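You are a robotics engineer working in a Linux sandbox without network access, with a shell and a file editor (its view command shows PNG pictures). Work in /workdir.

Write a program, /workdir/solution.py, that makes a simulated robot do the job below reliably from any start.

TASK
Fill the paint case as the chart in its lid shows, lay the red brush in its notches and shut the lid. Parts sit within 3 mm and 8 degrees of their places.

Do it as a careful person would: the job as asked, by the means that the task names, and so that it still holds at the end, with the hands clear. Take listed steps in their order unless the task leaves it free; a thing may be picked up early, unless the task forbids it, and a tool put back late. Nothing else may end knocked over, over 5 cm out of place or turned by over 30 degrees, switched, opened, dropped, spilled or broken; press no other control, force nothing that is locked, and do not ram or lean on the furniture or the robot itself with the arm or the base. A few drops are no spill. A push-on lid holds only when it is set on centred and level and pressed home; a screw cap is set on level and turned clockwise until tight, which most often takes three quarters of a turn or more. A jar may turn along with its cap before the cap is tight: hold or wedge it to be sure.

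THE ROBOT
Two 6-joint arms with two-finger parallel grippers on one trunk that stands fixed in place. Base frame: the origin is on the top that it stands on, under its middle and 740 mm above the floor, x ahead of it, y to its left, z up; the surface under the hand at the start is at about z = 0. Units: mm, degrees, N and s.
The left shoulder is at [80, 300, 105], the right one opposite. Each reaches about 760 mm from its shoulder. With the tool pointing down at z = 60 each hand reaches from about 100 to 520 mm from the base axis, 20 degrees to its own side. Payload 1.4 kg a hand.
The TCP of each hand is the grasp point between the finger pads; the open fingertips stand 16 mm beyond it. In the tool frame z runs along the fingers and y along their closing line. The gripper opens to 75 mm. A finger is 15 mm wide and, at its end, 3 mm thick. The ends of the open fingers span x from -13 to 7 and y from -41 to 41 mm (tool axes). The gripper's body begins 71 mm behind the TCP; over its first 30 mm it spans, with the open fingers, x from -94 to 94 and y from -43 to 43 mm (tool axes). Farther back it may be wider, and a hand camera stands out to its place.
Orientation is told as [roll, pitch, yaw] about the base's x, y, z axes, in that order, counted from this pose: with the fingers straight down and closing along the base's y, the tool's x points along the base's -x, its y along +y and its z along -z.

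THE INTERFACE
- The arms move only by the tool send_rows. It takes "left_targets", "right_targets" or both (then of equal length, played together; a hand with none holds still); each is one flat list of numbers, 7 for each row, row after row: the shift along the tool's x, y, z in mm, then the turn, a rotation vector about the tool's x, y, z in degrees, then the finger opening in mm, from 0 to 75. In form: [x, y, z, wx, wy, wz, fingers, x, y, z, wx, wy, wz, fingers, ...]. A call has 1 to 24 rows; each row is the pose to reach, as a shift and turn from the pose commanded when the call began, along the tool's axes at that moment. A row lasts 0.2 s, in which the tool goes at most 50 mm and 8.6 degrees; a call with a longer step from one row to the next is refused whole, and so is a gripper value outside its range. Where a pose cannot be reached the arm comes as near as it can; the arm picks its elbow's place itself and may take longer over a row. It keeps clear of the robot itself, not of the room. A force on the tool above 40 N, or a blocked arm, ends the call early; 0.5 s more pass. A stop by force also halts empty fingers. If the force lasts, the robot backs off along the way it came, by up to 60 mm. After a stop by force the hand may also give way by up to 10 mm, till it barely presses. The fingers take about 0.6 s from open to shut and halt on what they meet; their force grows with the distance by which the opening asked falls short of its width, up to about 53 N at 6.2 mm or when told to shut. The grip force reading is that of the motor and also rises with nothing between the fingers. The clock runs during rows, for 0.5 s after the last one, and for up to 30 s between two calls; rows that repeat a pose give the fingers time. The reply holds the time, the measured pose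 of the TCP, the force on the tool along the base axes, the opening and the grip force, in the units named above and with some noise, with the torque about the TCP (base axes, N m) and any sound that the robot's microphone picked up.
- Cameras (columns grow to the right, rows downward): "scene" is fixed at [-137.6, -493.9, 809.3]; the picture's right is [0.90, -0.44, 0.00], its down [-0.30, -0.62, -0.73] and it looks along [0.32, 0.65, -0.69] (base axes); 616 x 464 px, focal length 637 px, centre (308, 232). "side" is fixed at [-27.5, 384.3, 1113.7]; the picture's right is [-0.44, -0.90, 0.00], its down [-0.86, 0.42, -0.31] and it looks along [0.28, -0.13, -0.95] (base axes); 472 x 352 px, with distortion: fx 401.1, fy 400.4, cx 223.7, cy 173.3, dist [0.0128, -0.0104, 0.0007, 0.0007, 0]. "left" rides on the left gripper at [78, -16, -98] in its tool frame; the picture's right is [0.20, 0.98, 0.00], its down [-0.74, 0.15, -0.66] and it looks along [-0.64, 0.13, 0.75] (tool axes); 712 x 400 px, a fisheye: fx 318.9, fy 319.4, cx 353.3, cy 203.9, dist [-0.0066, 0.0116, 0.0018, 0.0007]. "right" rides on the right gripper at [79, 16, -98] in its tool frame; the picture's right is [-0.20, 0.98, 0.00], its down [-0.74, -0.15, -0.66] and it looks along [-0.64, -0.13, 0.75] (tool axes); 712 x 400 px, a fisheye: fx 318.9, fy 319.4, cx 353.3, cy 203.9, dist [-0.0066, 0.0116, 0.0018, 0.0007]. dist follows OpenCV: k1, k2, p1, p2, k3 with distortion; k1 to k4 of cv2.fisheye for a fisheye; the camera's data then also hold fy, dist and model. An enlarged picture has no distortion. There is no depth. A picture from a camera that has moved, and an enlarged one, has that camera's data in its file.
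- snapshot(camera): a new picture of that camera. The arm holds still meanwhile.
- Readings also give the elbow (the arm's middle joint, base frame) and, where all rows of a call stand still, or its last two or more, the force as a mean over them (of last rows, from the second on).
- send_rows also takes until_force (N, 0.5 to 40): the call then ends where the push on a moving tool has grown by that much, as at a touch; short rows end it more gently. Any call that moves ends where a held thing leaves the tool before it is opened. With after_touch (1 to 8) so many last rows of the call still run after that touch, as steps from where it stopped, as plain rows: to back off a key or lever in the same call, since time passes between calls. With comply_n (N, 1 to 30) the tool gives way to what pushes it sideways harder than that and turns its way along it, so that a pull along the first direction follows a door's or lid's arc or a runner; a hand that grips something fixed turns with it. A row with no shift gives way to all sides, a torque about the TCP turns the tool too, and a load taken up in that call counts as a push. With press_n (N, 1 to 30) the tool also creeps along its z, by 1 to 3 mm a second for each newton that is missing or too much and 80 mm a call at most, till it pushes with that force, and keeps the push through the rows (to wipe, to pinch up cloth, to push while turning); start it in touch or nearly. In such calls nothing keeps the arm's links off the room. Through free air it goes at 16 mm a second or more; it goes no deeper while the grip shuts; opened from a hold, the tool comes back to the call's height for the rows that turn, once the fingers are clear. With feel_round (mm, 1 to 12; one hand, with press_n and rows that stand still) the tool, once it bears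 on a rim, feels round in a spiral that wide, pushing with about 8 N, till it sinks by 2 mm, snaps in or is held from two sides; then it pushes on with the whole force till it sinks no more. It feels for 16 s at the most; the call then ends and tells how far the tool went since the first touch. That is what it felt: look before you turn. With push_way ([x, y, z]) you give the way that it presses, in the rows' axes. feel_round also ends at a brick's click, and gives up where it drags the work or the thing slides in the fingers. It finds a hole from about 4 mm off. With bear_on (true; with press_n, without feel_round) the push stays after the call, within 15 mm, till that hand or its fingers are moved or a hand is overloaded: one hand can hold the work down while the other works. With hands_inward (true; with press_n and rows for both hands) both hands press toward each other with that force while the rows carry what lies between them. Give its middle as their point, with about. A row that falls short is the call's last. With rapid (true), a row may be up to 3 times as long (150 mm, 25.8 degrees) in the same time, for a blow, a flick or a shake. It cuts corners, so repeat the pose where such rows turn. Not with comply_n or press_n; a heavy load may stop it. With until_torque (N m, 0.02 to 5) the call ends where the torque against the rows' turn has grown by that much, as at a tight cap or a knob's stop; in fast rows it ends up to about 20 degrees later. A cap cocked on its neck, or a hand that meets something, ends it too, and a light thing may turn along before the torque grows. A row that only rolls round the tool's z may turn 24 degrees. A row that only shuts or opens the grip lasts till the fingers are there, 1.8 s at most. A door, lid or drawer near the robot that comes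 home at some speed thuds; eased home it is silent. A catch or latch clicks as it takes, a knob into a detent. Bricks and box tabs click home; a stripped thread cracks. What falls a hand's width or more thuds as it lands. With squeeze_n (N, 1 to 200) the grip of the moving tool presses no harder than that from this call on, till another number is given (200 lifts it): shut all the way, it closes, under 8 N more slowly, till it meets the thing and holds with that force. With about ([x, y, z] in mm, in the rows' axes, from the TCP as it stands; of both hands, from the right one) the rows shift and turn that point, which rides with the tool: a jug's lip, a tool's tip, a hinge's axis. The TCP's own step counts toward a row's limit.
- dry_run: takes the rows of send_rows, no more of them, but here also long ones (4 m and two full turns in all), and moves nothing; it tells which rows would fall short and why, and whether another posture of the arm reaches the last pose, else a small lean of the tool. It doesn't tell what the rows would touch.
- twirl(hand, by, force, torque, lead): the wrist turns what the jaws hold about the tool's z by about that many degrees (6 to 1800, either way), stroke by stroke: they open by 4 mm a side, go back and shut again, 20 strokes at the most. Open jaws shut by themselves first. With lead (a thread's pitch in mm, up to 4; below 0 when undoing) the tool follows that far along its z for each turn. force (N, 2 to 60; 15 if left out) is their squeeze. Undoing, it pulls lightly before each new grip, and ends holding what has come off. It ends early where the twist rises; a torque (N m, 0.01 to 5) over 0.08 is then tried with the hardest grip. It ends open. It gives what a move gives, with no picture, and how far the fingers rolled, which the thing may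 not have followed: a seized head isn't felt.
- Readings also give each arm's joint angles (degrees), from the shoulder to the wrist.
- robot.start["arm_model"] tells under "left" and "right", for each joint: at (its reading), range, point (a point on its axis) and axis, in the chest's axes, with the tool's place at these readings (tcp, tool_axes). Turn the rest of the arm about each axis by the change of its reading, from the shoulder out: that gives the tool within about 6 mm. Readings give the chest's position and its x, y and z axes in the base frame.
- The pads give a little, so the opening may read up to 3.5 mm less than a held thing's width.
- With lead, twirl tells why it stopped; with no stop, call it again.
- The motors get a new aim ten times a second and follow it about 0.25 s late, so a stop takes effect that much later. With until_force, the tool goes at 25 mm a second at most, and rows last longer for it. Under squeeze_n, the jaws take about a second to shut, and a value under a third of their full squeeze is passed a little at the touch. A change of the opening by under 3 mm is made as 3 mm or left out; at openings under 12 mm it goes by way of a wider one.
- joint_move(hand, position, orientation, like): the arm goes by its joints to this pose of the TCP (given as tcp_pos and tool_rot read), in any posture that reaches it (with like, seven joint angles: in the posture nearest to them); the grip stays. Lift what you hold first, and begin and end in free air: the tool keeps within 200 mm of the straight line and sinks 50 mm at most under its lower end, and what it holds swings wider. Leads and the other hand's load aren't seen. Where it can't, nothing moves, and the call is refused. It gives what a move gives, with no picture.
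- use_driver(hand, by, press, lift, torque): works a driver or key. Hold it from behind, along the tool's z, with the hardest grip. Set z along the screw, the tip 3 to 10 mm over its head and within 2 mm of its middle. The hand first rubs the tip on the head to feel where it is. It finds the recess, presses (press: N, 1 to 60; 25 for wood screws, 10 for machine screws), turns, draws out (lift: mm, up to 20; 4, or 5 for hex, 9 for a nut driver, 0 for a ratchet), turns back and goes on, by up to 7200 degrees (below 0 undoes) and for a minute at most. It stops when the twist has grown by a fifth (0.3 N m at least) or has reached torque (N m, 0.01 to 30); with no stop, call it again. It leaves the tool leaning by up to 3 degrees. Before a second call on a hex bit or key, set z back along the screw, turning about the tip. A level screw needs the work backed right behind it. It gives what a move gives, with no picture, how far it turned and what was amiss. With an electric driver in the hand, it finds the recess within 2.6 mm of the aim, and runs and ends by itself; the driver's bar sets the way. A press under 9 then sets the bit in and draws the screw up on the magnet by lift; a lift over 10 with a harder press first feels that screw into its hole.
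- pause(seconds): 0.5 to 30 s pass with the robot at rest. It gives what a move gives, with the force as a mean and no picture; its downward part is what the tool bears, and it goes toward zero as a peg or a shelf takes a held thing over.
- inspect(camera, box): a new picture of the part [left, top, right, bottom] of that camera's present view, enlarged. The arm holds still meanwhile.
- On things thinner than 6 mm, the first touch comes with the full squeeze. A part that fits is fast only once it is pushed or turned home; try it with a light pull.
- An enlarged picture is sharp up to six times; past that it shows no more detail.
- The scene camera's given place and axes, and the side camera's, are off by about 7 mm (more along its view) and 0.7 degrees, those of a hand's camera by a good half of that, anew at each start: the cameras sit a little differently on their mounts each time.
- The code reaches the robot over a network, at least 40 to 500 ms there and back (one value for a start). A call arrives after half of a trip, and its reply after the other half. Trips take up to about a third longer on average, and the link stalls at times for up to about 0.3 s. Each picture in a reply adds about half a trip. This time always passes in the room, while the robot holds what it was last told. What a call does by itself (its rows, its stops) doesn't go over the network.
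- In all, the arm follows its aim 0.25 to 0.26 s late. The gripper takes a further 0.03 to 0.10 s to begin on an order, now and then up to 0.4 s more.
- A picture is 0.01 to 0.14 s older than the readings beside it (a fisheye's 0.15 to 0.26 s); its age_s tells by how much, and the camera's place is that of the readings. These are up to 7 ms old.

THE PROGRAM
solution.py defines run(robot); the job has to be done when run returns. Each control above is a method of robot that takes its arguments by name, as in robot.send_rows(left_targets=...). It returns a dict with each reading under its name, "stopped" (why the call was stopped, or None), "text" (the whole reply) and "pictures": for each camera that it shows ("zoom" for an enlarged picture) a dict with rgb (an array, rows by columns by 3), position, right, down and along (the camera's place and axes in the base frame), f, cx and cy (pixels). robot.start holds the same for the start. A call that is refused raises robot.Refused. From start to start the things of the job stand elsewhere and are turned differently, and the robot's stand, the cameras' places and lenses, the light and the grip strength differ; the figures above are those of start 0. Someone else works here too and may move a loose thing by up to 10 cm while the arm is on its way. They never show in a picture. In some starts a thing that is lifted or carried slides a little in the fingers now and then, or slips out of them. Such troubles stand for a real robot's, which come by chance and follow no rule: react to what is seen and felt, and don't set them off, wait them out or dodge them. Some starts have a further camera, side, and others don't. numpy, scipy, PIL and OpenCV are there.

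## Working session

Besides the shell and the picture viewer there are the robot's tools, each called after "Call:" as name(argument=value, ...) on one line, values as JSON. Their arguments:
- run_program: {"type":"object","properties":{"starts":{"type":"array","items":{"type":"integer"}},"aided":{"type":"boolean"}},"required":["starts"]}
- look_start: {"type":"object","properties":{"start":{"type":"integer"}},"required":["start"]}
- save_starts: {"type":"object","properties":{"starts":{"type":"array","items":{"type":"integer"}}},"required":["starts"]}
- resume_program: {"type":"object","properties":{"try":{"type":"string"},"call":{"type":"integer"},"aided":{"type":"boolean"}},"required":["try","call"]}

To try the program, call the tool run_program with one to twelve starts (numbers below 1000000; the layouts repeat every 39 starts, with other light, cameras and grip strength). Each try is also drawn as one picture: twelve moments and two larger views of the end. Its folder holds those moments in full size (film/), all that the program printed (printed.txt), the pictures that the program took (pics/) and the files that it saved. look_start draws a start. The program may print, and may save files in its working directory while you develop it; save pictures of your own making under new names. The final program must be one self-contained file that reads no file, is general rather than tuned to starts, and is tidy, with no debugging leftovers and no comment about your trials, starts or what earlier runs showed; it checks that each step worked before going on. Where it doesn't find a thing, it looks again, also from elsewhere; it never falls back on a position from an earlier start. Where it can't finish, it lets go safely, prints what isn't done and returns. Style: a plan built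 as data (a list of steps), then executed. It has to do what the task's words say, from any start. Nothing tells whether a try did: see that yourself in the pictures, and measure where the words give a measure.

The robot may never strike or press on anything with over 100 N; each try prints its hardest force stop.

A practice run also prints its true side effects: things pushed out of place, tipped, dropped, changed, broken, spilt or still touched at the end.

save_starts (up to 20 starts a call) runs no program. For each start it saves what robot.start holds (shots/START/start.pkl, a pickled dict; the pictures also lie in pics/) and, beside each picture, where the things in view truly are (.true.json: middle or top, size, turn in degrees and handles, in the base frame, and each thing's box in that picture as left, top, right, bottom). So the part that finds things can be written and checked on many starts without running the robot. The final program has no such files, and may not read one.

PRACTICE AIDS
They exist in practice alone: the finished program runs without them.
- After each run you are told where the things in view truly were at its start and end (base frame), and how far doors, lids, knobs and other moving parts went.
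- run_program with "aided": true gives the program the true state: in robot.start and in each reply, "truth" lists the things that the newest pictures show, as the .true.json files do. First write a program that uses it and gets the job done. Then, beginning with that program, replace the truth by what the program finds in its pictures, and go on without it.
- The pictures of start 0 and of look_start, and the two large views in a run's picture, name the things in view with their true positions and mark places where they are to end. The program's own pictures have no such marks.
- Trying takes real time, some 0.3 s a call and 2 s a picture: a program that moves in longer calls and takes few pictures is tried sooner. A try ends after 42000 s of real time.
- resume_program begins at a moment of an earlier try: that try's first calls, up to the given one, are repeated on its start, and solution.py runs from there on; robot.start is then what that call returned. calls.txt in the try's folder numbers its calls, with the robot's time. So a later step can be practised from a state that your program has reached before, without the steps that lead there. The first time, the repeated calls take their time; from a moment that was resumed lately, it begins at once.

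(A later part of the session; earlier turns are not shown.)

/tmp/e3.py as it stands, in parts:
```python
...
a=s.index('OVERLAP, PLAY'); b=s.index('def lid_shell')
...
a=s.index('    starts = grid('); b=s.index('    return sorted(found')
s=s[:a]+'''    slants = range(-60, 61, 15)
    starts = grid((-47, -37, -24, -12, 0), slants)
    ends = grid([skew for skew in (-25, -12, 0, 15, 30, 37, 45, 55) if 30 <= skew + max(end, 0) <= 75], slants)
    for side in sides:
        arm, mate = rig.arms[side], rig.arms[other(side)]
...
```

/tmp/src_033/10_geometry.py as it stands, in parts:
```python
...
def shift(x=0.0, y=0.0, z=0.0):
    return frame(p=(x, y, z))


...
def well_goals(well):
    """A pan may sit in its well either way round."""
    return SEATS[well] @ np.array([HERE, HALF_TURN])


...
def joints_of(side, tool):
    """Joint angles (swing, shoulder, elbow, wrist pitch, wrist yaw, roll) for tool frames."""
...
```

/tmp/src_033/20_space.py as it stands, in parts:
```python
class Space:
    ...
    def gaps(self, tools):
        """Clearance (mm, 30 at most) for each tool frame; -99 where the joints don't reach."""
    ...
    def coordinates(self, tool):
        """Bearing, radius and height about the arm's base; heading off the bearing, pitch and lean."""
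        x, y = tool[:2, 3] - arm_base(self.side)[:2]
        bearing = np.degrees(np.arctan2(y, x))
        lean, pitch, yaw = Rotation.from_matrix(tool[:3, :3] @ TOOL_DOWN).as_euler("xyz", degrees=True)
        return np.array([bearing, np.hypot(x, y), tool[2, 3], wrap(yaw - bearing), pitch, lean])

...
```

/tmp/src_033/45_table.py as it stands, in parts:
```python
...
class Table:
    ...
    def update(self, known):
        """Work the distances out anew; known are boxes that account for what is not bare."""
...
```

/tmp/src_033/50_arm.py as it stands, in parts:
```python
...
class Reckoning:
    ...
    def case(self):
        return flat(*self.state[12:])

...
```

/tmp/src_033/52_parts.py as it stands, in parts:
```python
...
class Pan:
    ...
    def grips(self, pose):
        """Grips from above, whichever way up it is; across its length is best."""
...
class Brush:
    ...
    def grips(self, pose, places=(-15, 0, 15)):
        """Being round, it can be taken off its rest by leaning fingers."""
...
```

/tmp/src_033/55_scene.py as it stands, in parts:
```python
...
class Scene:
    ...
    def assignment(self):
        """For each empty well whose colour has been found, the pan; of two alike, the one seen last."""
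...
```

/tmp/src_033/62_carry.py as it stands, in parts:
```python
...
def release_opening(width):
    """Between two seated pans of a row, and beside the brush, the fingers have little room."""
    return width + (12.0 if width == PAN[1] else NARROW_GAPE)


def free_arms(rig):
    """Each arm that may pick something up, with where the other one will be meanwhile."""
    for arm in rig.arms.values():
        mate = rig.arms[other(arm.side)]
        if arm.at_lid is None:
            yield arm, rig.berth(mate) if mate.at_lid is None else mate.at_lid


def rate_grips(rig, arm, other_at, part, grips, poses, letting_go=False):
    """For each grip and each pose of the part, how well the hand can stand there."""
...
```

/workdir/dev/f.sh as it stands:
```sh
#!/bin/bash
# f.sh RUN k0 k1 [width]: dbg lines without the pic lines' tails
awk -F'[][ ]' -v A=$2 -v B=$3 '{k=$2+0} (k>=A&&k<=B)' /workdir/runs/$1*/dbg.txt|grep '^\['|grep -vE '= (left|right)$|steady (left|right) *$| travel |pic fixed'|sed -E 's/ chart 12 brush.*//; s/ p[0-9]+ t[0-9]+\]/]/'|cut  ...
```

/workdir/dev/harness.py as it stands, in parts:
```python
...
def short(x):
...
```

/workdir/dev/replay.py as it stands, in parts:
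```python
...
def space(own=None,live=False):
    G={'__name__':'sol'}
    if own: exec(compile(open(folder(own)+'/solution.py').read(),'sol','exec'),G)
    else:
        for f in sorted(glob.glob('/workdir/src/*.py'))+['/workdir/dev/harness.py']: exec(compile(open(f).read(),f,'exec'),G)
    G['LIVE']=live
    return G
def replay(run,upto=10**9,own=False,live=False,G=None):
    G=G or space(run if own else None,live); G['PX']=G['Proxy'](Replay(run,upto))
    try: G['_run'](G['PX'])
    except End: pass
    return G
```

```bash
cd /workdir; cat src/60_job.py; cat src/52_parts.py; cat dev/t47.py; cat dev/harness.py
```

```text
# ---------------------------------------------------------------------------
# Getting about and looking round
# ---------------------------------------------------------------------------

def other(side):
    return "right" if side == "left" else "left"


def shifted(before, after, period=360):
    return norm(before[:2, 3] - after[:2, 3]) > 16 or abs(wrap(yaw_of(before) - yaw_of(after), period)) > 9


class Rig:
    """The two arms and the cameras in the scene."""

    def __init__(self, robot):
        self.robot, self.rng = robot, np.random.default_rng(0)
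        self.reckoning = Reckoning()
        self.arms = {side: Arm(robot, side, self.reckoning) for side in SIDE}
        self.scene = Scene([arm.shadow() for arm in self.arms.values()] + [block(HERE, (-50, -50, 0), (50, 50, 1))])
        self.fixed = {name: Picture(data) for name, data in robot.start["pictures"].items() if name not in SIDE}

    def space(self, arm, opening, without=None, other_at=None, loaded=True):
        """The room for an arm; other_at is a tool frame at which to imagine the other arm."""
        mate = self.arms[other(arm.side)]
        return Space(arm, self.scene.obstacles(without), opening, arm.load_balls() if loaded else None,
                     mate.balls(other_at))

    def travel(self, arm, goal, opening=None, wary=False):
        """Go to a tool frame by a clear way. If wary, stop short of it to see that the case has stayed put."""
        opening = arm.opening if opening is None else opening
        way = self.space(arm, arm.width if arm.load else max(opening, arm.opening)).way(arm.aim, goal, self.rng)
        if way is None:
            arm.spoilt.append(goal)
            raise Blocked(f"no clear way for the {arm.side} arm")
        pace = 2.0 if arm.load else 3.5
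        far = np.flatnonzero(norm(way[:, :3, 3] - goal[:3, 3]) > 90)
        if wary and len(far) > 3:
            arm.move(way[:far[-1] + 1], opening, pace)
            case, way = self.scene.case, way[far[-1] + 1:]
            self.glance(arm)
            if shifted(case, self.scene.case):
                raise Moved("the case")
        arm.move(way, opening, pace)

    def berth(self, arm):
        """A place near its own base where an arm is out of the way."""
        space = Space(arm, self.scene.obstacles(), OPEN)
        out = SIDE[arm.side]
        tools = space.tools([(bearing * out, radius, z, 0, pitch, 0) for bearing in (30, 10, -10, -30)
                             for radius in (190, 240) for z, pitch in ((130, -10), (205, -25))])
        return tools[np.argmax(np.minimum(space.gaps(tools), 20) - 0.1 * np.arange(len(tools)))]

    def go_to_berth(self, arm):
        berth = self.berth(arm)
        if norm(arm.aim[:3, 3] - berth[:3, 3]) > 10 or norm(to_vector(inv(arm.aim) @ berth)[3:]) > 5:
            self.travel(arm, berth)

    def park(self, arm):
        """Take an arm to its berth; if the other one is in the way, that goes to its own first."""
        mate = self.arms[other(arm.side)]
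        try:
            self.go_to_berth(arm)
        except Blocked:
            if mate.at_lid is not None:
                raise
            self.go_to_berth(mate)
            self.go_to_berth(arm)

    def hide_robot(self, picture, looking=None):
        for arm in self.arms.values():
            centres, radii = arm.balls()
            count = sum(map(len, LINK_BALLS[:2])) if arm is looking else len(radii)
            picture.hide_balls(centres[:count], np.maximum(radii[:count], 9))
        for post in POSTS:
            centres = line(post.a, post.b, 20)
            picture.hide_balls(centres, np.full(len(centres), post.radius))
        return picture

    def glance(self, arm):
        """Take in a wide picture from a hand's camera."""
        picture = self.hide_robot(arm.glance(), arm)
        if arm.load:
            arm.hide_load(picture, 6.0)
        return picture, self.scene.take_in(picture, arm)

    def zoom_fixed(self, name, middle, reach):
        """Take in a fixed camera's enlarged picture of a square on the table, if that is in its view."""
        lens = self.fixed[name]
        pixels = lens.pixels(middle + grid((-reach, reach), (-reach, reach), (0, 30)))
        low, high = np.clip(pixels.min(0), 0, lens.size), np.clip(pixels.max(0), 0, lens.size)
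        if (high - low).min() > 25 and np.abs(pixels).max() < 5000:
            zoom = self.robot.inspect(camera=name, box=np.r_[low, high].astype(int).tolist())["pictures"]["zoom"]
            self.scene.take_in(self.hide_robot(Picture(zoom, lens.gain)))

    def scan_fixed(self):
        """Go over the table with the fixed cameras wherever something may still be hiding."""
        for name, lens in self.fixed.items():
            picture = self.hide_robot(Picture(self.robot.snapshot(camera=name)["pictures"][name], lens.gain))
            self.scene.take_in(picture)
            tiles = list(grid((20, 290, 540), (-420, -140, 140, 420), (0,)))
            while tiles and not self.scene.complete():
                places, weights = self.scene.hiding_places()
                weights = weights * picture.shows(picture.pixels(places)) * (self.scene.table.at(
                    self.scene.table.to_edge, places) > 0) * in_sight(places, picture.pose[:3, 3], self.scene.lid_blocks())
                gains = [weights @ (np.abs(places - tile)[:, :2].max(1) < 150) for tile in tiles]
                if max(gains) < 1.0:
                    break
                self.zoom_fixed(name, tiles.pop(int(np.argmax(gains))), 175)

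    def view(self, places, weights, normal=(0, 0, 1), least=0.5, sides=tuple(SIDE), near=330, square=0.6):
        """Move a hand to where its camera sees most of the places, and take that in. Gives the arm, or None.

        A place counts in full from within `near`, if the line of sight's cosines to its normal and to the camera's axis
        are about as high as `square`.
        """
        if len(places) > 350:
            chosen = self.rng.choice(len(places), 350, p=weights / weights.sum())
            places, weights = places[chosen], np.full(350, weights.sum() / 350)
        offers = []
        for arm in (self.arms[side] for side in sides if not self.arms[side].load and self.arms[side].at_lid is None):
            space = self.space(arm, OPEN)
            options = self.rng.uniform((-130, 130, 70, -118, -60, -40), (130, 620, 330, 118, 15, 40), (4000, 6))
            options = options[space.room(space.tools(options)) > 6]
            cameras = space.tools(options) @ arm.mount
            way = cameras[:, None, :3, 3] - places
            worth = (arm.lens.shows(arm.lens.project(apply(inv(cameras), places)), 30) * ramp(norm(way), 2 * near, near)
                     * ramp((unit(way) * normal).sum(-1), square - 0.4, square)
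                     * ramp(-(unit(way) * cameras[:, None, :3, 2]).sum(-1), square - 0.5, square - 0.1)
                     * in_sight(places, cameras[:, None, :3, 3], self.scene.lid_blocks()[:1])) @ weights
            rating = worth / (1 + space.length(options, space.coordinates(arm.aim)) / 2500)
            best = np.argsort(-rating)[:200]
            best = best[(space.gaps(space.tools(options[best])) > 18) & (worth[best] > least)]
            offers += [(rating[k], arm, space, space.tools(options[k])) for k in best[:3]]
        for _, arm, space, tool in sorted(offers, key=lambda offer: -offer[0]):
            way = space.way(arm.aim, tool, self.rng)
            if way is not None:
                arm.move(way, OPEN, pace=3.5)
                self.glance(arm)
                return arm
        return None

    def look_where_it_fell(self):
        """Look closely, from one side after another, round the place where a part was lost."""
        scene = self.scene
        for n in range(7):
            if scene.fallen is None or scene.complete():
                break
            middle, steps = scene.fallen.pose[:3, 3] * (1, 1, 0), np.linspace(-1, 1, 5) * (50 + 15 * n)
            normal = rot(2, 137 * n) @ rot(1, 22) @ (0, 0, 1)
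            arm = self.view(middle + grid(steps, steps, (15,)), np.ones(25), normal, near=230, square=0.95)
            for half_width in (130, 200) if arm else ():
                if isinstance(scene.fallen, Pan):
                    picture = self.hide_robot(arm.look(middle, half_width), arm)
                    scene.track_fallen_pan(picture, max(0.78 - 0.06 * n, 0.52))
        scene.missed, scene.fallen = scene.fallen or scene.missed, None

    def look_again(self, found):
        """Search afresh for something that is not where it was."""
        scene = self.scene
        scene.table.unseen = np.maximum(scene.table.unseen, 0.15)
        self.scan_fixed()
        self.search(found, 8)
        if not found():
            scene.fallen, scene.missed = scene.missed, None
            self.look_where_it_fell()

    def search(self, found, views):
        for _ in range(views):
            if found() or not self.view(*self.scene.hiding_places()):
                break


# ---------------------------------------------------------------------------
# The parts that are moved
# ---------------------------------------------------------------------------

def colour_gap(a, b, shade=0.28):
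    """How unlike two colours are, in standard deviations; shade may dim either by a share, and gloss may pale it."""
    a, b = np.broadcast_arrays(np.maximum(a, 0) + 0.1, np.maximum(b, 0) + 0.1)
    middle = np.sqrt(a * b)
    causes = np.stack([(1 - 0.1 / middle) * np.asarray(shade)[..., None], 0.055 / middle], -1)
    spread = causes @ np.swapaxes(causes, -1, -2) + np.eye(3) * (0.035 + 0.008 / middle[..., None]) ** 2
    d = np.log(a / b)[..., None]
    return np.sqrt((d * np.linalg.solve(spread, d)).sum((-1, -2)))


def is_white(colour):
    return colour.min() > 0.68


def best_colour(readings, sharp_enough):
    """The median of (sharpness, colour) readings, in which the sharp ones count most."""
    sharpness, colours = map(np.array, zip(*readings))
    return colours[np.argmin(norm(colours[:, None] - colours) @ np.minimum(sharpness, sharp_enough) ** 2)]


@dataclass
class Grip:
    """tool is the tool's frame in a part's as the fingers come down, squared that after the pads have turned the part."""
    tool: np.ndarray
    squared: np.ndarray
    width: float
    opening: float
    liking: float


@cache
def grip_frame(heading, pitch, lowest, aside=0.0, lean=0.0):
    """A tool frame with the pads' ends over the origin, or aside of it, and the fingers' lowest corner at a height."""
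    r = rot(2, heading) @ rot(0, lean) @ rot(1, pitch) @ TOOL_DOWN
    corners = np.array([(TIP_FRONT, 0, TIP_Z), (TIP_BACK, 0, TIP_Z), (-13, 0, 6)]) @ r.T
    x, y, _ = r @ (-1, 0, 12) + rot(2, heading) @ (aside, 0, 0)
    return frame(r, (-x, -y, lowest - corners[:, 2].min()))


GAPE, NARROW_GAPE = 16.0, 7.0
PITCHES = (-50, -40, -30, -20, -10, 0, 10, 20, 30, 40)


@dataclass(eq=False)
class Pan:
    """pose is None while a hand holds it; doubt tells how far off it may be."""
    pose: np.ndarray
    doubt: float
    readings: list = field(default_factory=list)
    seen: int = 0

    NAME, SQUEEZE, MIDDLE = "pan", 30, PAN_MIDDLE
    BALLS = balls(grid((-12, 0, 12), (-18, 0, 18), (0, 15)), 0)
    block = staticmethod(pan_block)

    @property
    def colour(self):
        return best_colour(self.readings, CLOSE)

    @property
    def stands(self):
        """Whether it is upright on the table."""
        return self.pose is not None and self.pose[2, 3] < 1.5 and tilt_of(self.pose) < 1

    @property
    def tumbled(self):
        return stance_of(self.pose) != UPRIGHT

    @classmethod
    def bottom(cls, pose):
        return apply(pose, cls.BALLS[:, :3])[:, 2].min()

    @staticmethod
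    def on_table(pose):
        stance = STANCES[stance_of(pose)]
        return level(pose @ inv(stance)) @ stance

    def edges(self, eye):
        return pan_edges(eye, not is_white(self.colour))

    def unlike(self, colours):
        """How unlike each of the colours its readings are on the whole."""
        sharpness, seen = map(np.array, zip(*self.readings))
        gaps = colour_gap(colours[:, None], seen, np.where(sharpness > CLOSE, 0.15, 0.28))
        return np.sqrt(np.average(np.minimum(gaps, 8) ** 2, 1, np.minimum(sharpness, 2) ** 2))

    def grips(self, pose):
        """Grips from above, whichever way up it is; across its length is best."""
        stance = STANCES[stance_of(pose)]
        x, y, z = np.abs(stance[:3, :3]) @ PAN
        depth, gapes = (8.0, [GAPE]) if self.bottom(pose) < 1.5 else (6.5, [NARROW_GAPE, GAPE])
        return [Grip(*[inv(stance) @ grip_frame(heading, pitch, z - depth)] * 2, width, width + gape,
                     -2 * (width < y) - 0.06 * abs(pitch - 5) - 0.3 * (max(gapes) - gape))
                for heading, width in ((0, y), (90, x), (180, y), (270, x)) for pitch in PITCHES for gape in gapes]

    def makeshift_grips(self):
        """Off-centre, leaning and skew grips, good enough to get a pan out of a tight place."""
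        ways = [way for way in grid((0, 1, -1), (0, 1, -1), (0, 1, -1, 1.8, -1.8)) if not (way[0] and way[2])]
        return [Grip(grip_frame(heading + 15 * skew, pitch, 7.0 - abs(lean), aside * (15 - width / 4), lean * 340 / width),
                     grip_frame(heading, pitch, 7.0), width, width + 12 + 3 * abs(lean) + 6 * abs(skew),
                     -2 - 0.04 * abs(pitch) - abs(aside) - 1.5 * abs(lean) - 4 * abs(skew))
                for heading, width in zip((0, 90, 180, 270), PAN[[1, 0, 1, 0]])
                for pitch in PITCHES for aside, lean, skew in ways if not self.tumbled]

    @classmethod
    def ways_to_lie(cls, pose):
        """Frames over the origin, and their likings, at which to let go a pan that is now posed so.

        A hand can roll a tumbled one by a little less than a quarter turn; from there it falls on the next face.
        """
        stance = stance_of(pose)
        if stance == UPRIGHT:
            return HERE[None], [0.0]
        rolled = [frame(rot(axis, tilt)) @ STANCES[goal] for axis in (0, 1) for tilt in (-20, 20)
                  for goal in ((ON_ITS_SIDE, ON_ITS_SIDE + 1) if stance == UPSIDE_DOWN else (UPRIGHT,))]
        return np.array([STANCES[stance]] + [shift(z=-cls.bottom(way)) @ way for way in rolled]), [-30.0] + [0.0] * len(rolled)

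    def locate(self, picture):
        """Its fit in a close picture, the same way round as it was thought to be; or None."""
        return (self.stands or self.doubt <= 10) and self.fit_near(picture) or self.fit_round(picture)

    def fit_round(self, picture):
        middle = shift(*apply(self.pose, PAN_MIDDLE))
        guesses = middle @ moves(10, 5, 20, 20) @ inv(middle) @ self.pose
        rating, fit = max((rate_fallen_pan(picture, guess, self.colour) for guess in guesses), key=lambda pair: pair[0])
        return fit if rating > 0.45 else None

    def fit_near(self, picture):
        stages = [moves(9, 3, 10, 5), moves(2, 1, 4, 2)] if self.stands else []
        guesses = [self.pose, *seek(lambda poses: likeness(picture, poses, PAN_MARKS, PAN_SOLID)[0], self.pose, stages)]
        nearer = frame(p=np.outer((0, 4, -4), unit(picture.pose[:3, 3] - self.pose[:3, 3])))
        return best_fit(fit_pan(picture, guess, slack, (5, 5, 5, 3, 3, 4))
                        for pose in guesses for guess in nearer @ pose for slack in (2.5, 4.5))


@dataclass(eq=False)
class Brush:
    """Its x runs from the middle toward the bristles."""
    pose: np.ndarray
    doubt: float

    NAME, SQUEEZE, MIDDLE = "brush", 20, (0, 0, 0)
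    BALLS = balls(line((-74, 0, 0), (74, 0, 0), 12), BRUSH_RADIUS)
    block, edges, tumbled = staticmethod(brush_block), staticmethod(brush_edges), False

    @staticmethod
    def on_table(pose):
        return level(pose, BRUSH_RADIUS)

    @staticmethod
    def ways_to_lie(_):
        return shift(z=BRUSH_RADIUS + 1.5)[None], [0.0]

    def grips(self, pose, places=(-15, 0, 15)):
        """Being round, it can be taken off its rest by leaning fingers."""
        z = pose[2, 3]
        lowest, width = -min(5.0, z - 0.8), 2 * BRUSH_RADIUS
        opening = width + (NARROW_GAPE if z == LAID_Z else GAPE)
        squares = [(shift(x) @ grip_frame(heading, pitch, lowest), -0.06 * abs(pitch) - 0.1 * abs(x))
                   for heading in (0, 180) for pitch in PITCHES for x in places]
        return [Grip(frame(rot(0, lean)) @ square, square, width, opening + abs(lean) / 6, liking - 0.12 * abs(lean))
                for square, liking in squares for lean in ((0, 17, -17, 34, -34) if z == REST_Z else (0,))]

    def makeshift_grips(self):
        return self.grips(self.pose, (-24, 24))

    def locate(self, picture):
        """Its fit in a close picture, or None. Off its rest it may lie aslant on something."""
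        guesses = [seek(lambda poses: likeness(picture, poses, BRUSH_MARKS)[0], picture.at_height(self.pose, z),
                        [moves(12, 2, 6, 2), moves(2, 1, 1, 1)])[0] for z in (25.0, REST_Z, 11.0, BRUSH_RADIUS)]
        slants = frame(rot(1, np.array([0.0] if self.pose[2, 3] == REST_Z else [0, 6, -6])))
        return best_fit(fit_brush(picture, guess @ slant, 4.5, 4.0) for guess in guesses for slant in slants)


class Load:
    """A part in a hand. gripped is its frame in the tool's as the pads squared it, held that as last seen."""

    SLIPS = shift(z=12) @ from_vector(grid((0, -4, 4), (0,), (0, 4, 8), (0,), (0, -12, 12), (0,))) @ shift(z=-12)

    def __init__(self, part, seen, width):
        self.part, self.width, self.setbacks = part, width, 0
        self.closing = np.abs(seen[1, :3]) == np.abs(seen[1, :3]).max()
        axis = seen[:3, :3] @ self.closing
        square = Rotation.from_rotvec(np.cross(axis * np.sign(axis[1]), (0, 1, 0))).as_matrix()
        self.gripped = self.held = frame(square @ seen[:3, :3], seen[:3, 3])
        self.held[1, 3] -= apply(self.held, part.MIDDLE)[1]

    def balls(self):
        return np.column_stack([apply(self.held, self.part.BALLS[:, :3]), self.part.BALLS[:, 3]])

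    def find(self, picture, tool):
        """See how the part sits now. Between the pads it can only slide along them and turn about the closing line."""
        def fit(guess, slide, turn):
            spread = np.r_[np.where(self.closing, 0.4, slide), np.where(self.closing, turn, 0.7)]
            return fit_edges(picture, tool @ guess, self.part.edges, reaches(picture, tool, 2.0), spread)

        def rating(slid):
            change = to_vector(inv(tool @ self.gripped) @ slid.pose)
            return slid.share - 0.01 * norm(change[:3]) - 0.005 * norm(change[3:])

        best = fit(self.gripped, 0.7, 1.0)
        if best.share < 0.8:
            slipped = max((fit(slip @ self.gripped, 3.0, 6.0) for slip in self.SLIPS), key=rating)
            dbg('  load %.2f/%d slipped %.2f/%d' % (best.share, best.shown, slipped.share, slipped.shown), to_vector(inv(tool @ self.gripped) @ slipped.pose))  #D
            if rating(slipped) > best.share + 0.06 and slipped.found > best.found and slipped.share > 0.5:
                best, self.gripped = slipped, inv(tool) @ slipped.pose
        if best.share < 0.42:
            raise Awkward(f"the {self.part.NAME} is not seen in the hand")
        self.held = inv(tool) @ best.pose
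import oracle as O, sys, lib
from lib import *
lib.JOINT_LOW[2]=14
for n,d in ((17,15),(22,12)):
    rig=O.oracle(n); sc=rig.scene; sc.case=shift(d)@sc.case; pan=sc.pans[0]
    for k in range(6): sc.filled[k]=pan
    grips=pan.grips(pan.pose); goals=sc.case@well_goals(6); out=[]
    for arm,other_at in free_arms(rig):
        R=rate_grips(rig,arm,other_at,pan,grips,goals[:1],True)[:,0]
        for g,r in zip(grips,R):
            if r>-99:
                t=goals[0]@g.squared; sp=rig.space(arm,40); out.append((round(r+g.liking),arm.side,g.width,sp.coordinates(t)[3:5].round(),'elbow %.0f'%joints_of(arm.side,t)[2],'cam z %.0f'%(t@arm.mount)[2,3]))
    print(n); [print('  ',*o) for o in sorted(out,key=lambda o:-o[0])]


# ---- development harness (not part of the solution) ----
import pickle, time, traceback, sys
np.set_printoptions(precision=1, suppress=True, linewidth=200)
class Proxy:
    def __init__(s, robot):
        s._r = robot; s.Refused = robot.Refused; s.log = []; s.npic = 0; s.t0 = time.time(); s.clock = 0; s.inside = 0
        s.start = robot.start
        if 'left' not in s.start.get('pictures', {}):
            s.start = dict(robot.send_rows(left_targets=[0, 0, 0, 0, 0, 0, 75] * 5, right_targets=[0, 0, 0, 0, 0, 0, 75] * 5)); pics = {}
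            for c in ('scene', 'side', 'left', 'right'):
                with suppress(robot.Refused): pics.update(robot.snapshot(camera=c)['pictures'])
            s.start['pictures'] = pics
        s._note('start', {}, s.start)
    def _note(s, name, kw, r):
        s.log.append((name, kw, {k: ({c: {a: b for a, b in p.items() if a != 'rgb'} for c, p in v.items()} if k == 'pictures' else v) for k, v in r.items() if k != 'text' or r.get('stopped')}))
        s.npic += bool(r.get('pictures')); s.clock = r.get('clock', s.clock)
        if r.get('truth') and r.get('pictures'): s.now = r['truth']
        if r.get('stopped'): dbg('STOP', name, r['stopped'][:200])
        for l in r.get('text', '').split('\n'):
            if 'sound' in l or 'heard' in l: dbg('SOUND', l[:150])
    def __getattr__(s, name):
        def call(**kw):
            t = time.time(); r = getattr(s._r, name)(**kw); s.inside += time.time() - t; s._note(name, kw, r); return r
        return call
PX = None; DBG = []; DEPTH = [0]
def dbg(*a):
    DBG.append('[%d p%d t%d] ' % ((len(PX.log) - 1, PX.npic - 1, PX.clock) if PX else (0, 0, 0)) + ' ' * DEPTH[0] + ' '.join(str(x) for x in a))
    if globals().get('LIVE'): print(DBG[-1])
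def wrapm(cls, name, after):
    f = getattr(cls, name) if not isinstance(cls, dict) else cls[name]
    def g(*a, **k):
        r = f(*a, **k); after(r, *a, **k); return r
    if isinstance(cls, dict): cls[name] = g
    else: setattr(cls, name, g)
def short(x):
    if isinstance(x, np.ndarray) and x.shape == (4, 4): return '(%.0f %.0f %.0f y%.0f t%.0f)' % (*x[:3, 3], yaw_of(x), min(tilt_of(x), 180 - tilt_of(x)))
    if isinstance(x, Arm): return x.side
    if isinstance(x, (Pan, Brush)): return x.NAME + short(x.pose)
    if isinstance(x, Move): return 'Move(%.1f %s w%.0f %s ->%s)' % (x.rating, x.arm.side, x.grip.width, short(x.grip.tool), short(x.goal))
    if isinstance(x, Fork): return 'Fork(%s %d,%d f%d %s>%s end %d r%.0f)' % (x.arm.side, *x.brink[:2, 3], x.flip, x.first, x.last, x.end, x.rating)
    if isinstance(x, Step): return x.name
    if isinstance(x, (int, str, bool)) or x is None: return str(x)
    if isinstance(x, float): return '%.1f' % x
    if isinstance(x, (list, tuple)): return '[%s%s]' % (' '.join(short(v) for v in x[:2]), ' +%d' % (len(x) - 2) if len(x) > 2 else '')
    return ''
def trace(cls, name):
    if name not in (cls if isinstance(cls, dict) else vars(cls)): return
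    f = getattr(cls, name) if not isinstance(cls, dict) else cls[name]
    def g(*a, **k):
        dbg(name, *filter(None, [short(v) for v in (*a, *k.values())])); DEPTH[0] += 1; t = time.process_time(); n = len(DBG)
        try:
            r = f(*a, **k)
            note = ('= ' + short(r) if r is not None else '') + (' (%.0fs cpu)' % (time.process_time() - t) if time.process_time() - t > 3 and len(DBG) == n else '')
            if len(DBG) == n: DBG[-1] += ' ' + note
            elif r is not None and short(r): dbg(note)
            return r
        except Exception as e:
            if not getattr(e, 'told', 0): dbg('!!', type(e).__name__, e); e.told = 1
            raise
        finally: DEPTH[0] -= 1
    if isinstance(cls, dict): cls[name] = g
    else: setattr(cls, name, g)
def terr(pose, name):
    T = [t for t in getattr(PX, 'now', []) if t['name'] == name]
    if pose is None or not T: return None
    t = min(T, key=lambda t: norm(pose[:2, 3] - t['centre'][:2]))
    return int(norm(pose[:2, 3] - t['centre'][:2])), int(round(wrap(yaw_of(pose) - t['yaw'], 180 if name == 'paint pan' else 360)))
def _took(r, sc, picture, arm=None):
    dbg('pic', arm.side if arm else 'fixed', 'case', None if r is None else ('%.2f' % r.share, terr(r.pose, 'paint case')), 'pans', len(sc.pans), 'as', len(sc.assignment()), 'chart', sum(map(bool, sc.swatches)), 'brush', terr(sc.brush.pose, 'watercolour brush') if sc.brush is not None else '-', arm.offsets if arm else '')
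wrapm(Scene, 'take_in', _took)
for _n in ('attempt pick set_down put_aside seat_pan confirm_seat confirm_brush lay_in_notches move_aside clear_behind_lid best_hold look_round ease_lid_down take_lid turn_lid leave_lid_open steady let_go ' + globals().get('MORE', '')).split(): trace(globals(), _n)
for _n in 'view look_again scan_fixed travel look_where_it_fell'.split(): trace(Rig, _n)
wrapm(Rig, '__init__', lambda r, rig, robot: globals().__setitem__('RIG', rig))
_run = run
def run(robot):
    global PX
    PX = Proxy(robot)
    try: _run(PX)
    except Exception: traceback.print_exc(file=sys.stdout); dbg(traceback.format_exc())
    finally:
        print('calls', len(PX.log), 'pics', PX.npic, 'clock', PX.clock, 'real %.0f' % (time.time() - PX.t0), 'robot %.0f' % PX.inside)
        if not globals().get('LIVE'):
            pickle.dump(PX.log, open('log.pkl', 'wb')); open('dbg.txt', 'w').write('\n'.join(DBG) + '\n')
```

```bash
cd /workdir/dev; cat ed.py; cat lib.py | head -30; cat replay.py; OMP_NUM_THREADS=1 python t47.py
```

```text
"""from ed import sub; sub(old, new): replaces in whichever src file (or the given path) holds old"""
import glob
def sub(*a,count=1):
    old,new=a[-2:]
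    files=[a[0]] if len(a)==3 and a[0].startswith('/') else sorted(glob.glob('/workdir/src/*.py'))
    n=sum(open(p).read().count(old) for p in files)
    assert n==count,(n,old[:80])
    for p in files:
        s=open(p).read()
        if old in s: open(p,'w').write(s.replace(old,new))
import sys,glob,pickle,time,json,os
sys.path.insert(0,'/workdir/dev')
dbg=lambda *a:None
for f in sorted(glob.glob('/workdir/src/*.py')): exec(compile(open(f).read(),f,'exec'))
np.set_printoptions(precision=2,suppress=True,linewidth=190)
def rpose(r,h):
    a=r[h+'_tool_rot'];return frame(rot(2,a[2])@rot(1,a[1])@rot(0,a[0])@TOOL_DOWN,r[h+'_tcp_pos'])
def loadlog(run): return pickle.load(open(glob.glob(f'/workdir/runs/{run}*')[0]+'/log.pkl','rb'))
def hide_hand0(p,T,w,grow=20):
    C=inv(p.pose)@T
    for s in(1,-1):
        for a,b in zip(FINGER,FINGER[1:]):
            pts=np.array([(x,s*(w/2+y),z) for z,f,bk,t in(a,b) for x in(f,bk) for y in(0,t)]);p.hide(apply(C,pts),grow)
    p.hide(apply(C,grid((-96,15),(-60,60),(-55,-75))),grow)
def draw(p,pts=(),scale=1):
    im=np.clip(p.rgb,0,255).astype(np.uint8).copy();im[p.hidden>0]=(im[p.hidden>0]*.6+(0,0,60)).astype(np.uint8)
    if scale!=1: im=cv2.resize(im,None,fx=scale,fy=scale,interpolation=cv2.INTER_CUBIC)
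    for P,c in pts:
        for u in p.pixels(P):
            if (abs(u)<5000).all(): cv2.circle(im,tuple(np.round(((u+.5)*scale-.5)*16).astype(int).tolist()),20,c,-1,cv2.LINE_AA,4)
    return im
def show(ims,cols=3,w=500,out='/workdir/view/m.png'):
    ims=[cv2.resize(i,(w,int(i.shape[0]*w/i.shape[1])),interpolation=cv2.INTER_AREA) for i in ims];h=max(i.shape[0] for i in ims)
    M=np.zeros((h*-(-len(ims)//cols),w*cols,3),np.uint8)
    for k,i in enumerate(ims): M[(k//cols)*h:(k//cols)*h+i.shape[0],(k%cols)*w:(k%cols+1)*w]=i
    cv2.imwrite(out,M[...,::-1])
"""replay(run, upto) -> namespace with RIG after replaying logged replies; own=True uses the run's own solution.py"""
import sys,glob,pickle,os,time,cv2,numpy as np
class End(BaseException): pass
def folder(run):
    r,_,s=str(run).partition("_"); return sorted(glob.glob("/workdir/runs/%03d_%s"%(int(r),"start"+s if s else "*")))[0]
def load(run):
    d=folder(run); L=pickle.load(open(d+'/log.pkl','rb'))
    files=sorted(glob.glob(d+'/pics/*.png'),key=lambda f:(int(os.path.basename(f).split('_')[0]),f)); k=0
    first=[f for f in files if os.path.basename(f).startswith('000_')]; rest=[f for f in files if f not in first]
    resumed=L[0][2]['clock']>1
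    for c,p in L[0][2]['pictures'].items(): p['file']=rest.pop(0) if resumed else d+'/pics/000_%s.png'%c
    for n,kw,r in L[1:]:
        for c,p in r.get('pictures',{}).items(): p['file']=rest[k]; k+=1
    return L
def full(r):
    r=dict(r); r['pictures']={c:dict(p,rgb=cv2.imread(p['file'])[...,::-1].copy()) for c,p in r.get('pictures',{}).items()}; r.setdefault('text',''); return r
class Replay:
    class Refused(Exception): pass
    def __init__(s,run,upto=10**9): s.L=load(run); s.k=0; s.upto=upto; s.start=full(s.L[0][2])
    def __getattr__(s,name):
        def call(**kw):
            s.k+=1
            if s.k>s.upto or s.k>=len(s.L): raise End()
            if s.L[s.k][0]!=name: print('DIVERGED at',s.k,name,s.L[s.k][0]); raise End()
            return full(s.L[s.k][2])
        return call
def space(own=None,live=False):
    G={'__name__':'sol'}
    if own: exec(compile(open(folder(own)+'/solution.py').read(),'sol','exec'),G)
    else:
        for f in sorted(glob.glob('/workdir/src/*.py'))+['/workdir/dev/harness.py']: exec(compile(open(f).read(),f,'exec'),G)
    G['LIVE']=live
    return G
def replay(run,upto=10**9,own=False,live=False,G=None):
    G=G or space(run if own else None,live); G['PX']=G['Proxy'](Replay(run,upto))
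    try: G['_run'](G['PX'])
    except End: pass
    return G
17
   -3 right 36.0 [-23. -40.] elbow 44 cam z 55
22
   -3 right 36.0 [-39. -40.] elbow 43 cam z 54
```

```bash
cd /workdir; dev/f.sh 033_start95 270 330 150 | head -60; dev/f.sh 033_start61 180 260 150 | head -50
```

```text
[270]   pic right case ('0.90', (21, 2)) pans 7 as 7
[271]   gaps [-0.1  0.1] h 28.0 pan [ 0.8  0.3 28.1 -0.1  0.5  0.4] held [-1.   0.  22.1] 
[273]   gaps [2.9 2.7] h 5.4 pan [-2.4 -2.1  7.7 -3.9  5.4 -0.4] held [-1.  -0.  22.4] 
[275]   gaps [4.  3.2] h 4.2 pan [-3.3 -2.6  7.1 -5.   6.1  0.4] held [-1.  -0.  22.4] 
[279]   gaps [-0.3  0.4] h -2.4 pan [ 1.1  0.2  0.7 -5.5  6.5  0.5] held [-1.  -0.  22.4] sunk
[281]   gaps [-0.3  0.2] h -4.2 pan [ 0.9  0.2 -3.7 -0.9  0.8  0.1] held [-1.  -0.  22.4] sunk
[281]   let_go right 48.0 
[283]   confirm_seat right pan(443 -94 7 y-177 t1) 5
[284]    lodged 5 [ 0.8  0.2 -0.2 -0.  -2.3 -0.3]
[284] attempt fill well 1 of the front row
[284]  look_where_it_fell 
[284]  move_aside pan(316 283 0 y53 t0) -inf 
[284]  view
[286]   pic left case ('0.74', (20, 2)) pans 6 as 6
[286]  move_aside pan(320 287 0 y53 t0) -inf 
[286]  view
[288]   pic left case ('0.70', (20, 2)) pans 6 as 6
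[288]  move_aside pan(322 287 0 y54 t0) -inf 
[288]  view
[290]   pic left case None pans 6 as 6
[290]  move_aside pan(319 290 0 y51 t0) -inf 
[290]  view
[292]   pic left case None pans 6 as 6
[292]  move_aside pan(322 291 0 y50 t0) -inf 
[292]  view
[294]   pic left case ('0.77', (20, 2)) pans 6 as 6
[296]   pic right case ('0.87', (20, 2)) pans 6 as 6
[296]  look_where_it_fell 
[296] attempt fill well 1 of the front row
[296]  look_where_it_fell 
[296]  move_aside pan(319 286 0 y53 t0) -inf 
[296]  view
[298]   pic left case None pans 6 as 6
[298]  move_aside pan(319 289 0 y52 t0) -inf 
[298]  view
[300]   pic left case ('0.67', (18, 1)) pans 7 as 6
[300]  move_aside pan(322 285 0 y54 t0) -inf 
[300]  view
[302]   pic left case ('0.71', (20, 2)) pans 7 as 6
[302]  move_aside pan(320 287 0 y53 t0) -inf 
[302]  view
[304]   pic left case ('0.71', (21, 2)) pans 7 as 6
[304]  move_aside pan(321 287 0 y53 t0) -inf 
[304]  view
[306]   pic left case ('0.82', (23, 3)) pans 7 as 6
[306]  look_where_it_fell 
[306] attempt fill well 1 of the front row
[306]  look_where_it_fell 
[306]  move_aside pan(320 289 0 y52 t0) -inf 
[306]  view
[308]   pic left case ('0.73', (19, 2)) pans 7 as 6
[308]  move_aside pan(319 287 0 y53 t0) -inf 
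[308]  view
[310]   pic left case None pans 7 as 6
[310]  move_aside pan(319 292 0 y51 t0) -inf 
[310]  view
[312]   pic left case None pans 7 as 6
[312]  move_aside pan(319 292 0 y51 t0) -inf 
[312]  view
[314]   pic left case ('0.79', (28, 3)) pans 7 as 6
[181]   down [ 1.   0.8  0.3 -0.1  0.1 -0.2]
[183]  seat_pan right 5
[185]    pic right case None pans 7 as 7
[187]   pic right case ('0.87', (11, -1)) pans 7 as 7
[188]   gaps [2.  0.6] h 25.5 pan [-1.7  0.  25.6 -0.3  0.2 -0.8] held [ 0.9  0.1 22.6] 
[190]   gaps [-1.3  5.5] h 5.1 pan [ 2.1 -5.   7.5 -4.4  5.   0.6] held [ 1.1  0.1 22.5] 
[192]   gaps [4.4 2. ] h 3.2 pan [-3.6 -1.5  5.8 -4.4  6.   0.5] held [ 1.   0.1 22.6] 
[196]   gaps [2.8 0.3] h -2.0 pan [-2.   0.2  0.9 -5.   6.6  0.4] held [ 1.   0.1 22.6] sunk
[198]   gaps [-0.5  0.2] h -0.8 pan [ 1.3  0.3  2.2 -5.2  6.8  0.4] held [ 1.   0.1 22.6] sunk
[200]   gaps [-0.3  0.5] h -4.7 pan [ 0.8  0.  -4.3 -0.3  1.6 -0. ] held [ 1.   0.1 22.6] sunk
[200]   let_go right 48.0 
[202]   confirm_seat right pan(418 -64 7 y166 t1) 5
[203]    lodged 5 [ 0.9  0.2 -0.3 -0.  -2.  -0.1]
[203] attempt fill well 1 of the front row
[203]  look_where_it_fell 
[203]  move_aside pan(63 71 0 y58 t0) -inf 
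[203]  view
[205]   pic right case None pans 6 as 6
[205]  move_aside pan(64 76 0 y58 t0) -inf 
[205]  view
[207]   pic right case ('0.81', (10, 0)) pans 6 as 6
[207]  move_aside pan(64 76 0 y58 t0) -inf 
[207]  view
[209]   pic right case ('0.86', (12, -1)) pans 6 as 6
[209]  move_aside pan(64 76 0 y58 t0) -inf 
[209]  view
[211]   pic right case None pans 6 as 6
[211]  move_aside pan(64 74 0 y59 t0) -inf 
[211]  view
[213]   pic right case None pans 6 as 6
[213]  look_where_it_fell 
[213] attempt fill well 1 of the front row
[213]  look_where_it_fell 
[213]  move_aside pan(63 75 0 y59 t0) -inf 
[213]  view
[215]   pic right case None pans 6 as 6
[215]  move_aside pan(63 75 0 y59 t0) -inf 
[215]  view
[217]   pic right case None pans 6 as 6
[217]  move_aside pan(65 77 0 y58 t0) -inf 
[217]  view
[219]   pic right case ('0.82', (14, 0)) pans 6 as 6
[219]  move_aside pan(65 77 0 y58 t0) -inf 
[219]  view
[221]   pic right case None pans 6 as 6
[221]  move_aside pan(65 77 0 y58 t0) -inf 
[221]  view
[223]   pic right case None pans 6 as 6
[223]  look_where_it_fell 
[223] attempt fill well 1 of the front row
```

```bash
cd /workdir/dev; cat > t48.py <<'E'
import sys,numpy as np
from replay import *
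run,upto=sys.argv[1],int(sys.argv[2])
G=replay(run,upto,own=True); globals().update({k:v for k,v in G.items() if not k.startswith('__')})
rig=G['RIG']; sc=rig.scene; G['JOINT_LOW'][2]=5
pan=sc.assignment()[6]; grips=pan.grips(pan.pose); goals=sc.case@well_goals(6); out=[]
print(run,short(sc.case),[a.offsets for a in rig.arms.values()])
for arm,other_at in free_arms(rig):
    R=rate_grips(rig,arm,other_at,pan,grips,goals[:1],True)[:,0]
    for g,r in zip(grips,R):
        t=goals[0]@g.squared; sp=rig.space(arm,48); c=sp.coordinates(t)
        e=[(joints_of(arm.side,shift(z=z)@t)-arm.offsets)[2] for z in (0,7,24,35)]
        if e[0]>0 and abs(c[3])<100: print(' ',round(r+g.liking,1),arm.side,g.width,c[3:5].round(),'elbow',np.round(e),'cam z %.0f'%(t@arm.mount)[2,3],'gap',rig.space(arm,release_opening(g.width),pan,other_at,False).gaps(np.array([t,shift(z=7)@t])))
E
(OMP_NUM_THREADS=1 python t48.py 33_95 284 > /tmp/a95.txt 2>&1 &); OMP_NUM_THREADS=1 python t48.py 33_61 203 > /tmp/a61.txt 2>&1; sleep 100; cat /tmp/a61.txt /tmp/a95.txt
```

```text
fill well 2 of the back row: the fingers did not close on the pan
<function run at 0x7fa0f7405620> (514 -43 0 y166 t0) [array([-0.3,  0.7, -1.1, -1.7, -0.1,  1.6]), array([-0.2, -0.2,  0. , -2.2,  0.5, -2.7])]
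  -inf left 36.0 [ 19. -50.] elbow [56. 55. 52. 50.] cam z 32 gap [-7.3 -0.3]
  -inf left 36.0 [ 19. -40.] elbow [12. 10.  8.  6.] cam z 55 gap [15.5 26.7]
  -inf right 36.0 [-39. -50.] elbow [65. 64. 62. 60.] cam z 34 gap [-7.3 -0.8]
  -2.9 right 36.0 [-39. -40.] elbow [44. 43. 37. 33.] cam z 57 gap [1.9 8.9]
  -inf right 36.0 [-39. -30.] elbow [ 5.  4.  1. -1.] cam z 79 gap [-99. -99.]
  -inf right 24.0 [ 52. -50.] elbow [47. 45. 41. 37.] cam z 34 gap [-22.4 -22.2]
  -inf right 24.0 [ 52. -40.] elbow [11. 10.  7.  5.] cam z 57 gap [-22.5 -26.1]
fill well 1 of the back row: the pan was not where it had been
<function run at 0x7f4177109620> (530 -48 0 y-177 t0) [array([ 3.2,  0. ,  0.6,  1.6, -2. , -0.7]), array([ 1.9, -0. , -0.1, -3.5, -0.5,  2. ])]
  -inf left 36.0 [ 34. -50.] elbow [39. 37. 32. 27.] cam z 31 gap [-7.3 -0.3]
  -inf left 36.0 [ 34. -40.] elbow [ 1. -0. -3. -5.] cam z 53 gap [-99. -99.]
  -inf right 36.0 [-23. -50.] elbow [67. 67. 64. 62.] cam z 30 gap [-7.3 -0.8]
  -3.1 right 36.0 [-23. -40.] elbow [43. 41. 36. 31.] cam z 54 gap [1.9 8.9]
  -inf right 36.0 [-23. -30.] elbow [ 1. -1. -4. -6.] cam z 77 gap [-99. -99.]
```

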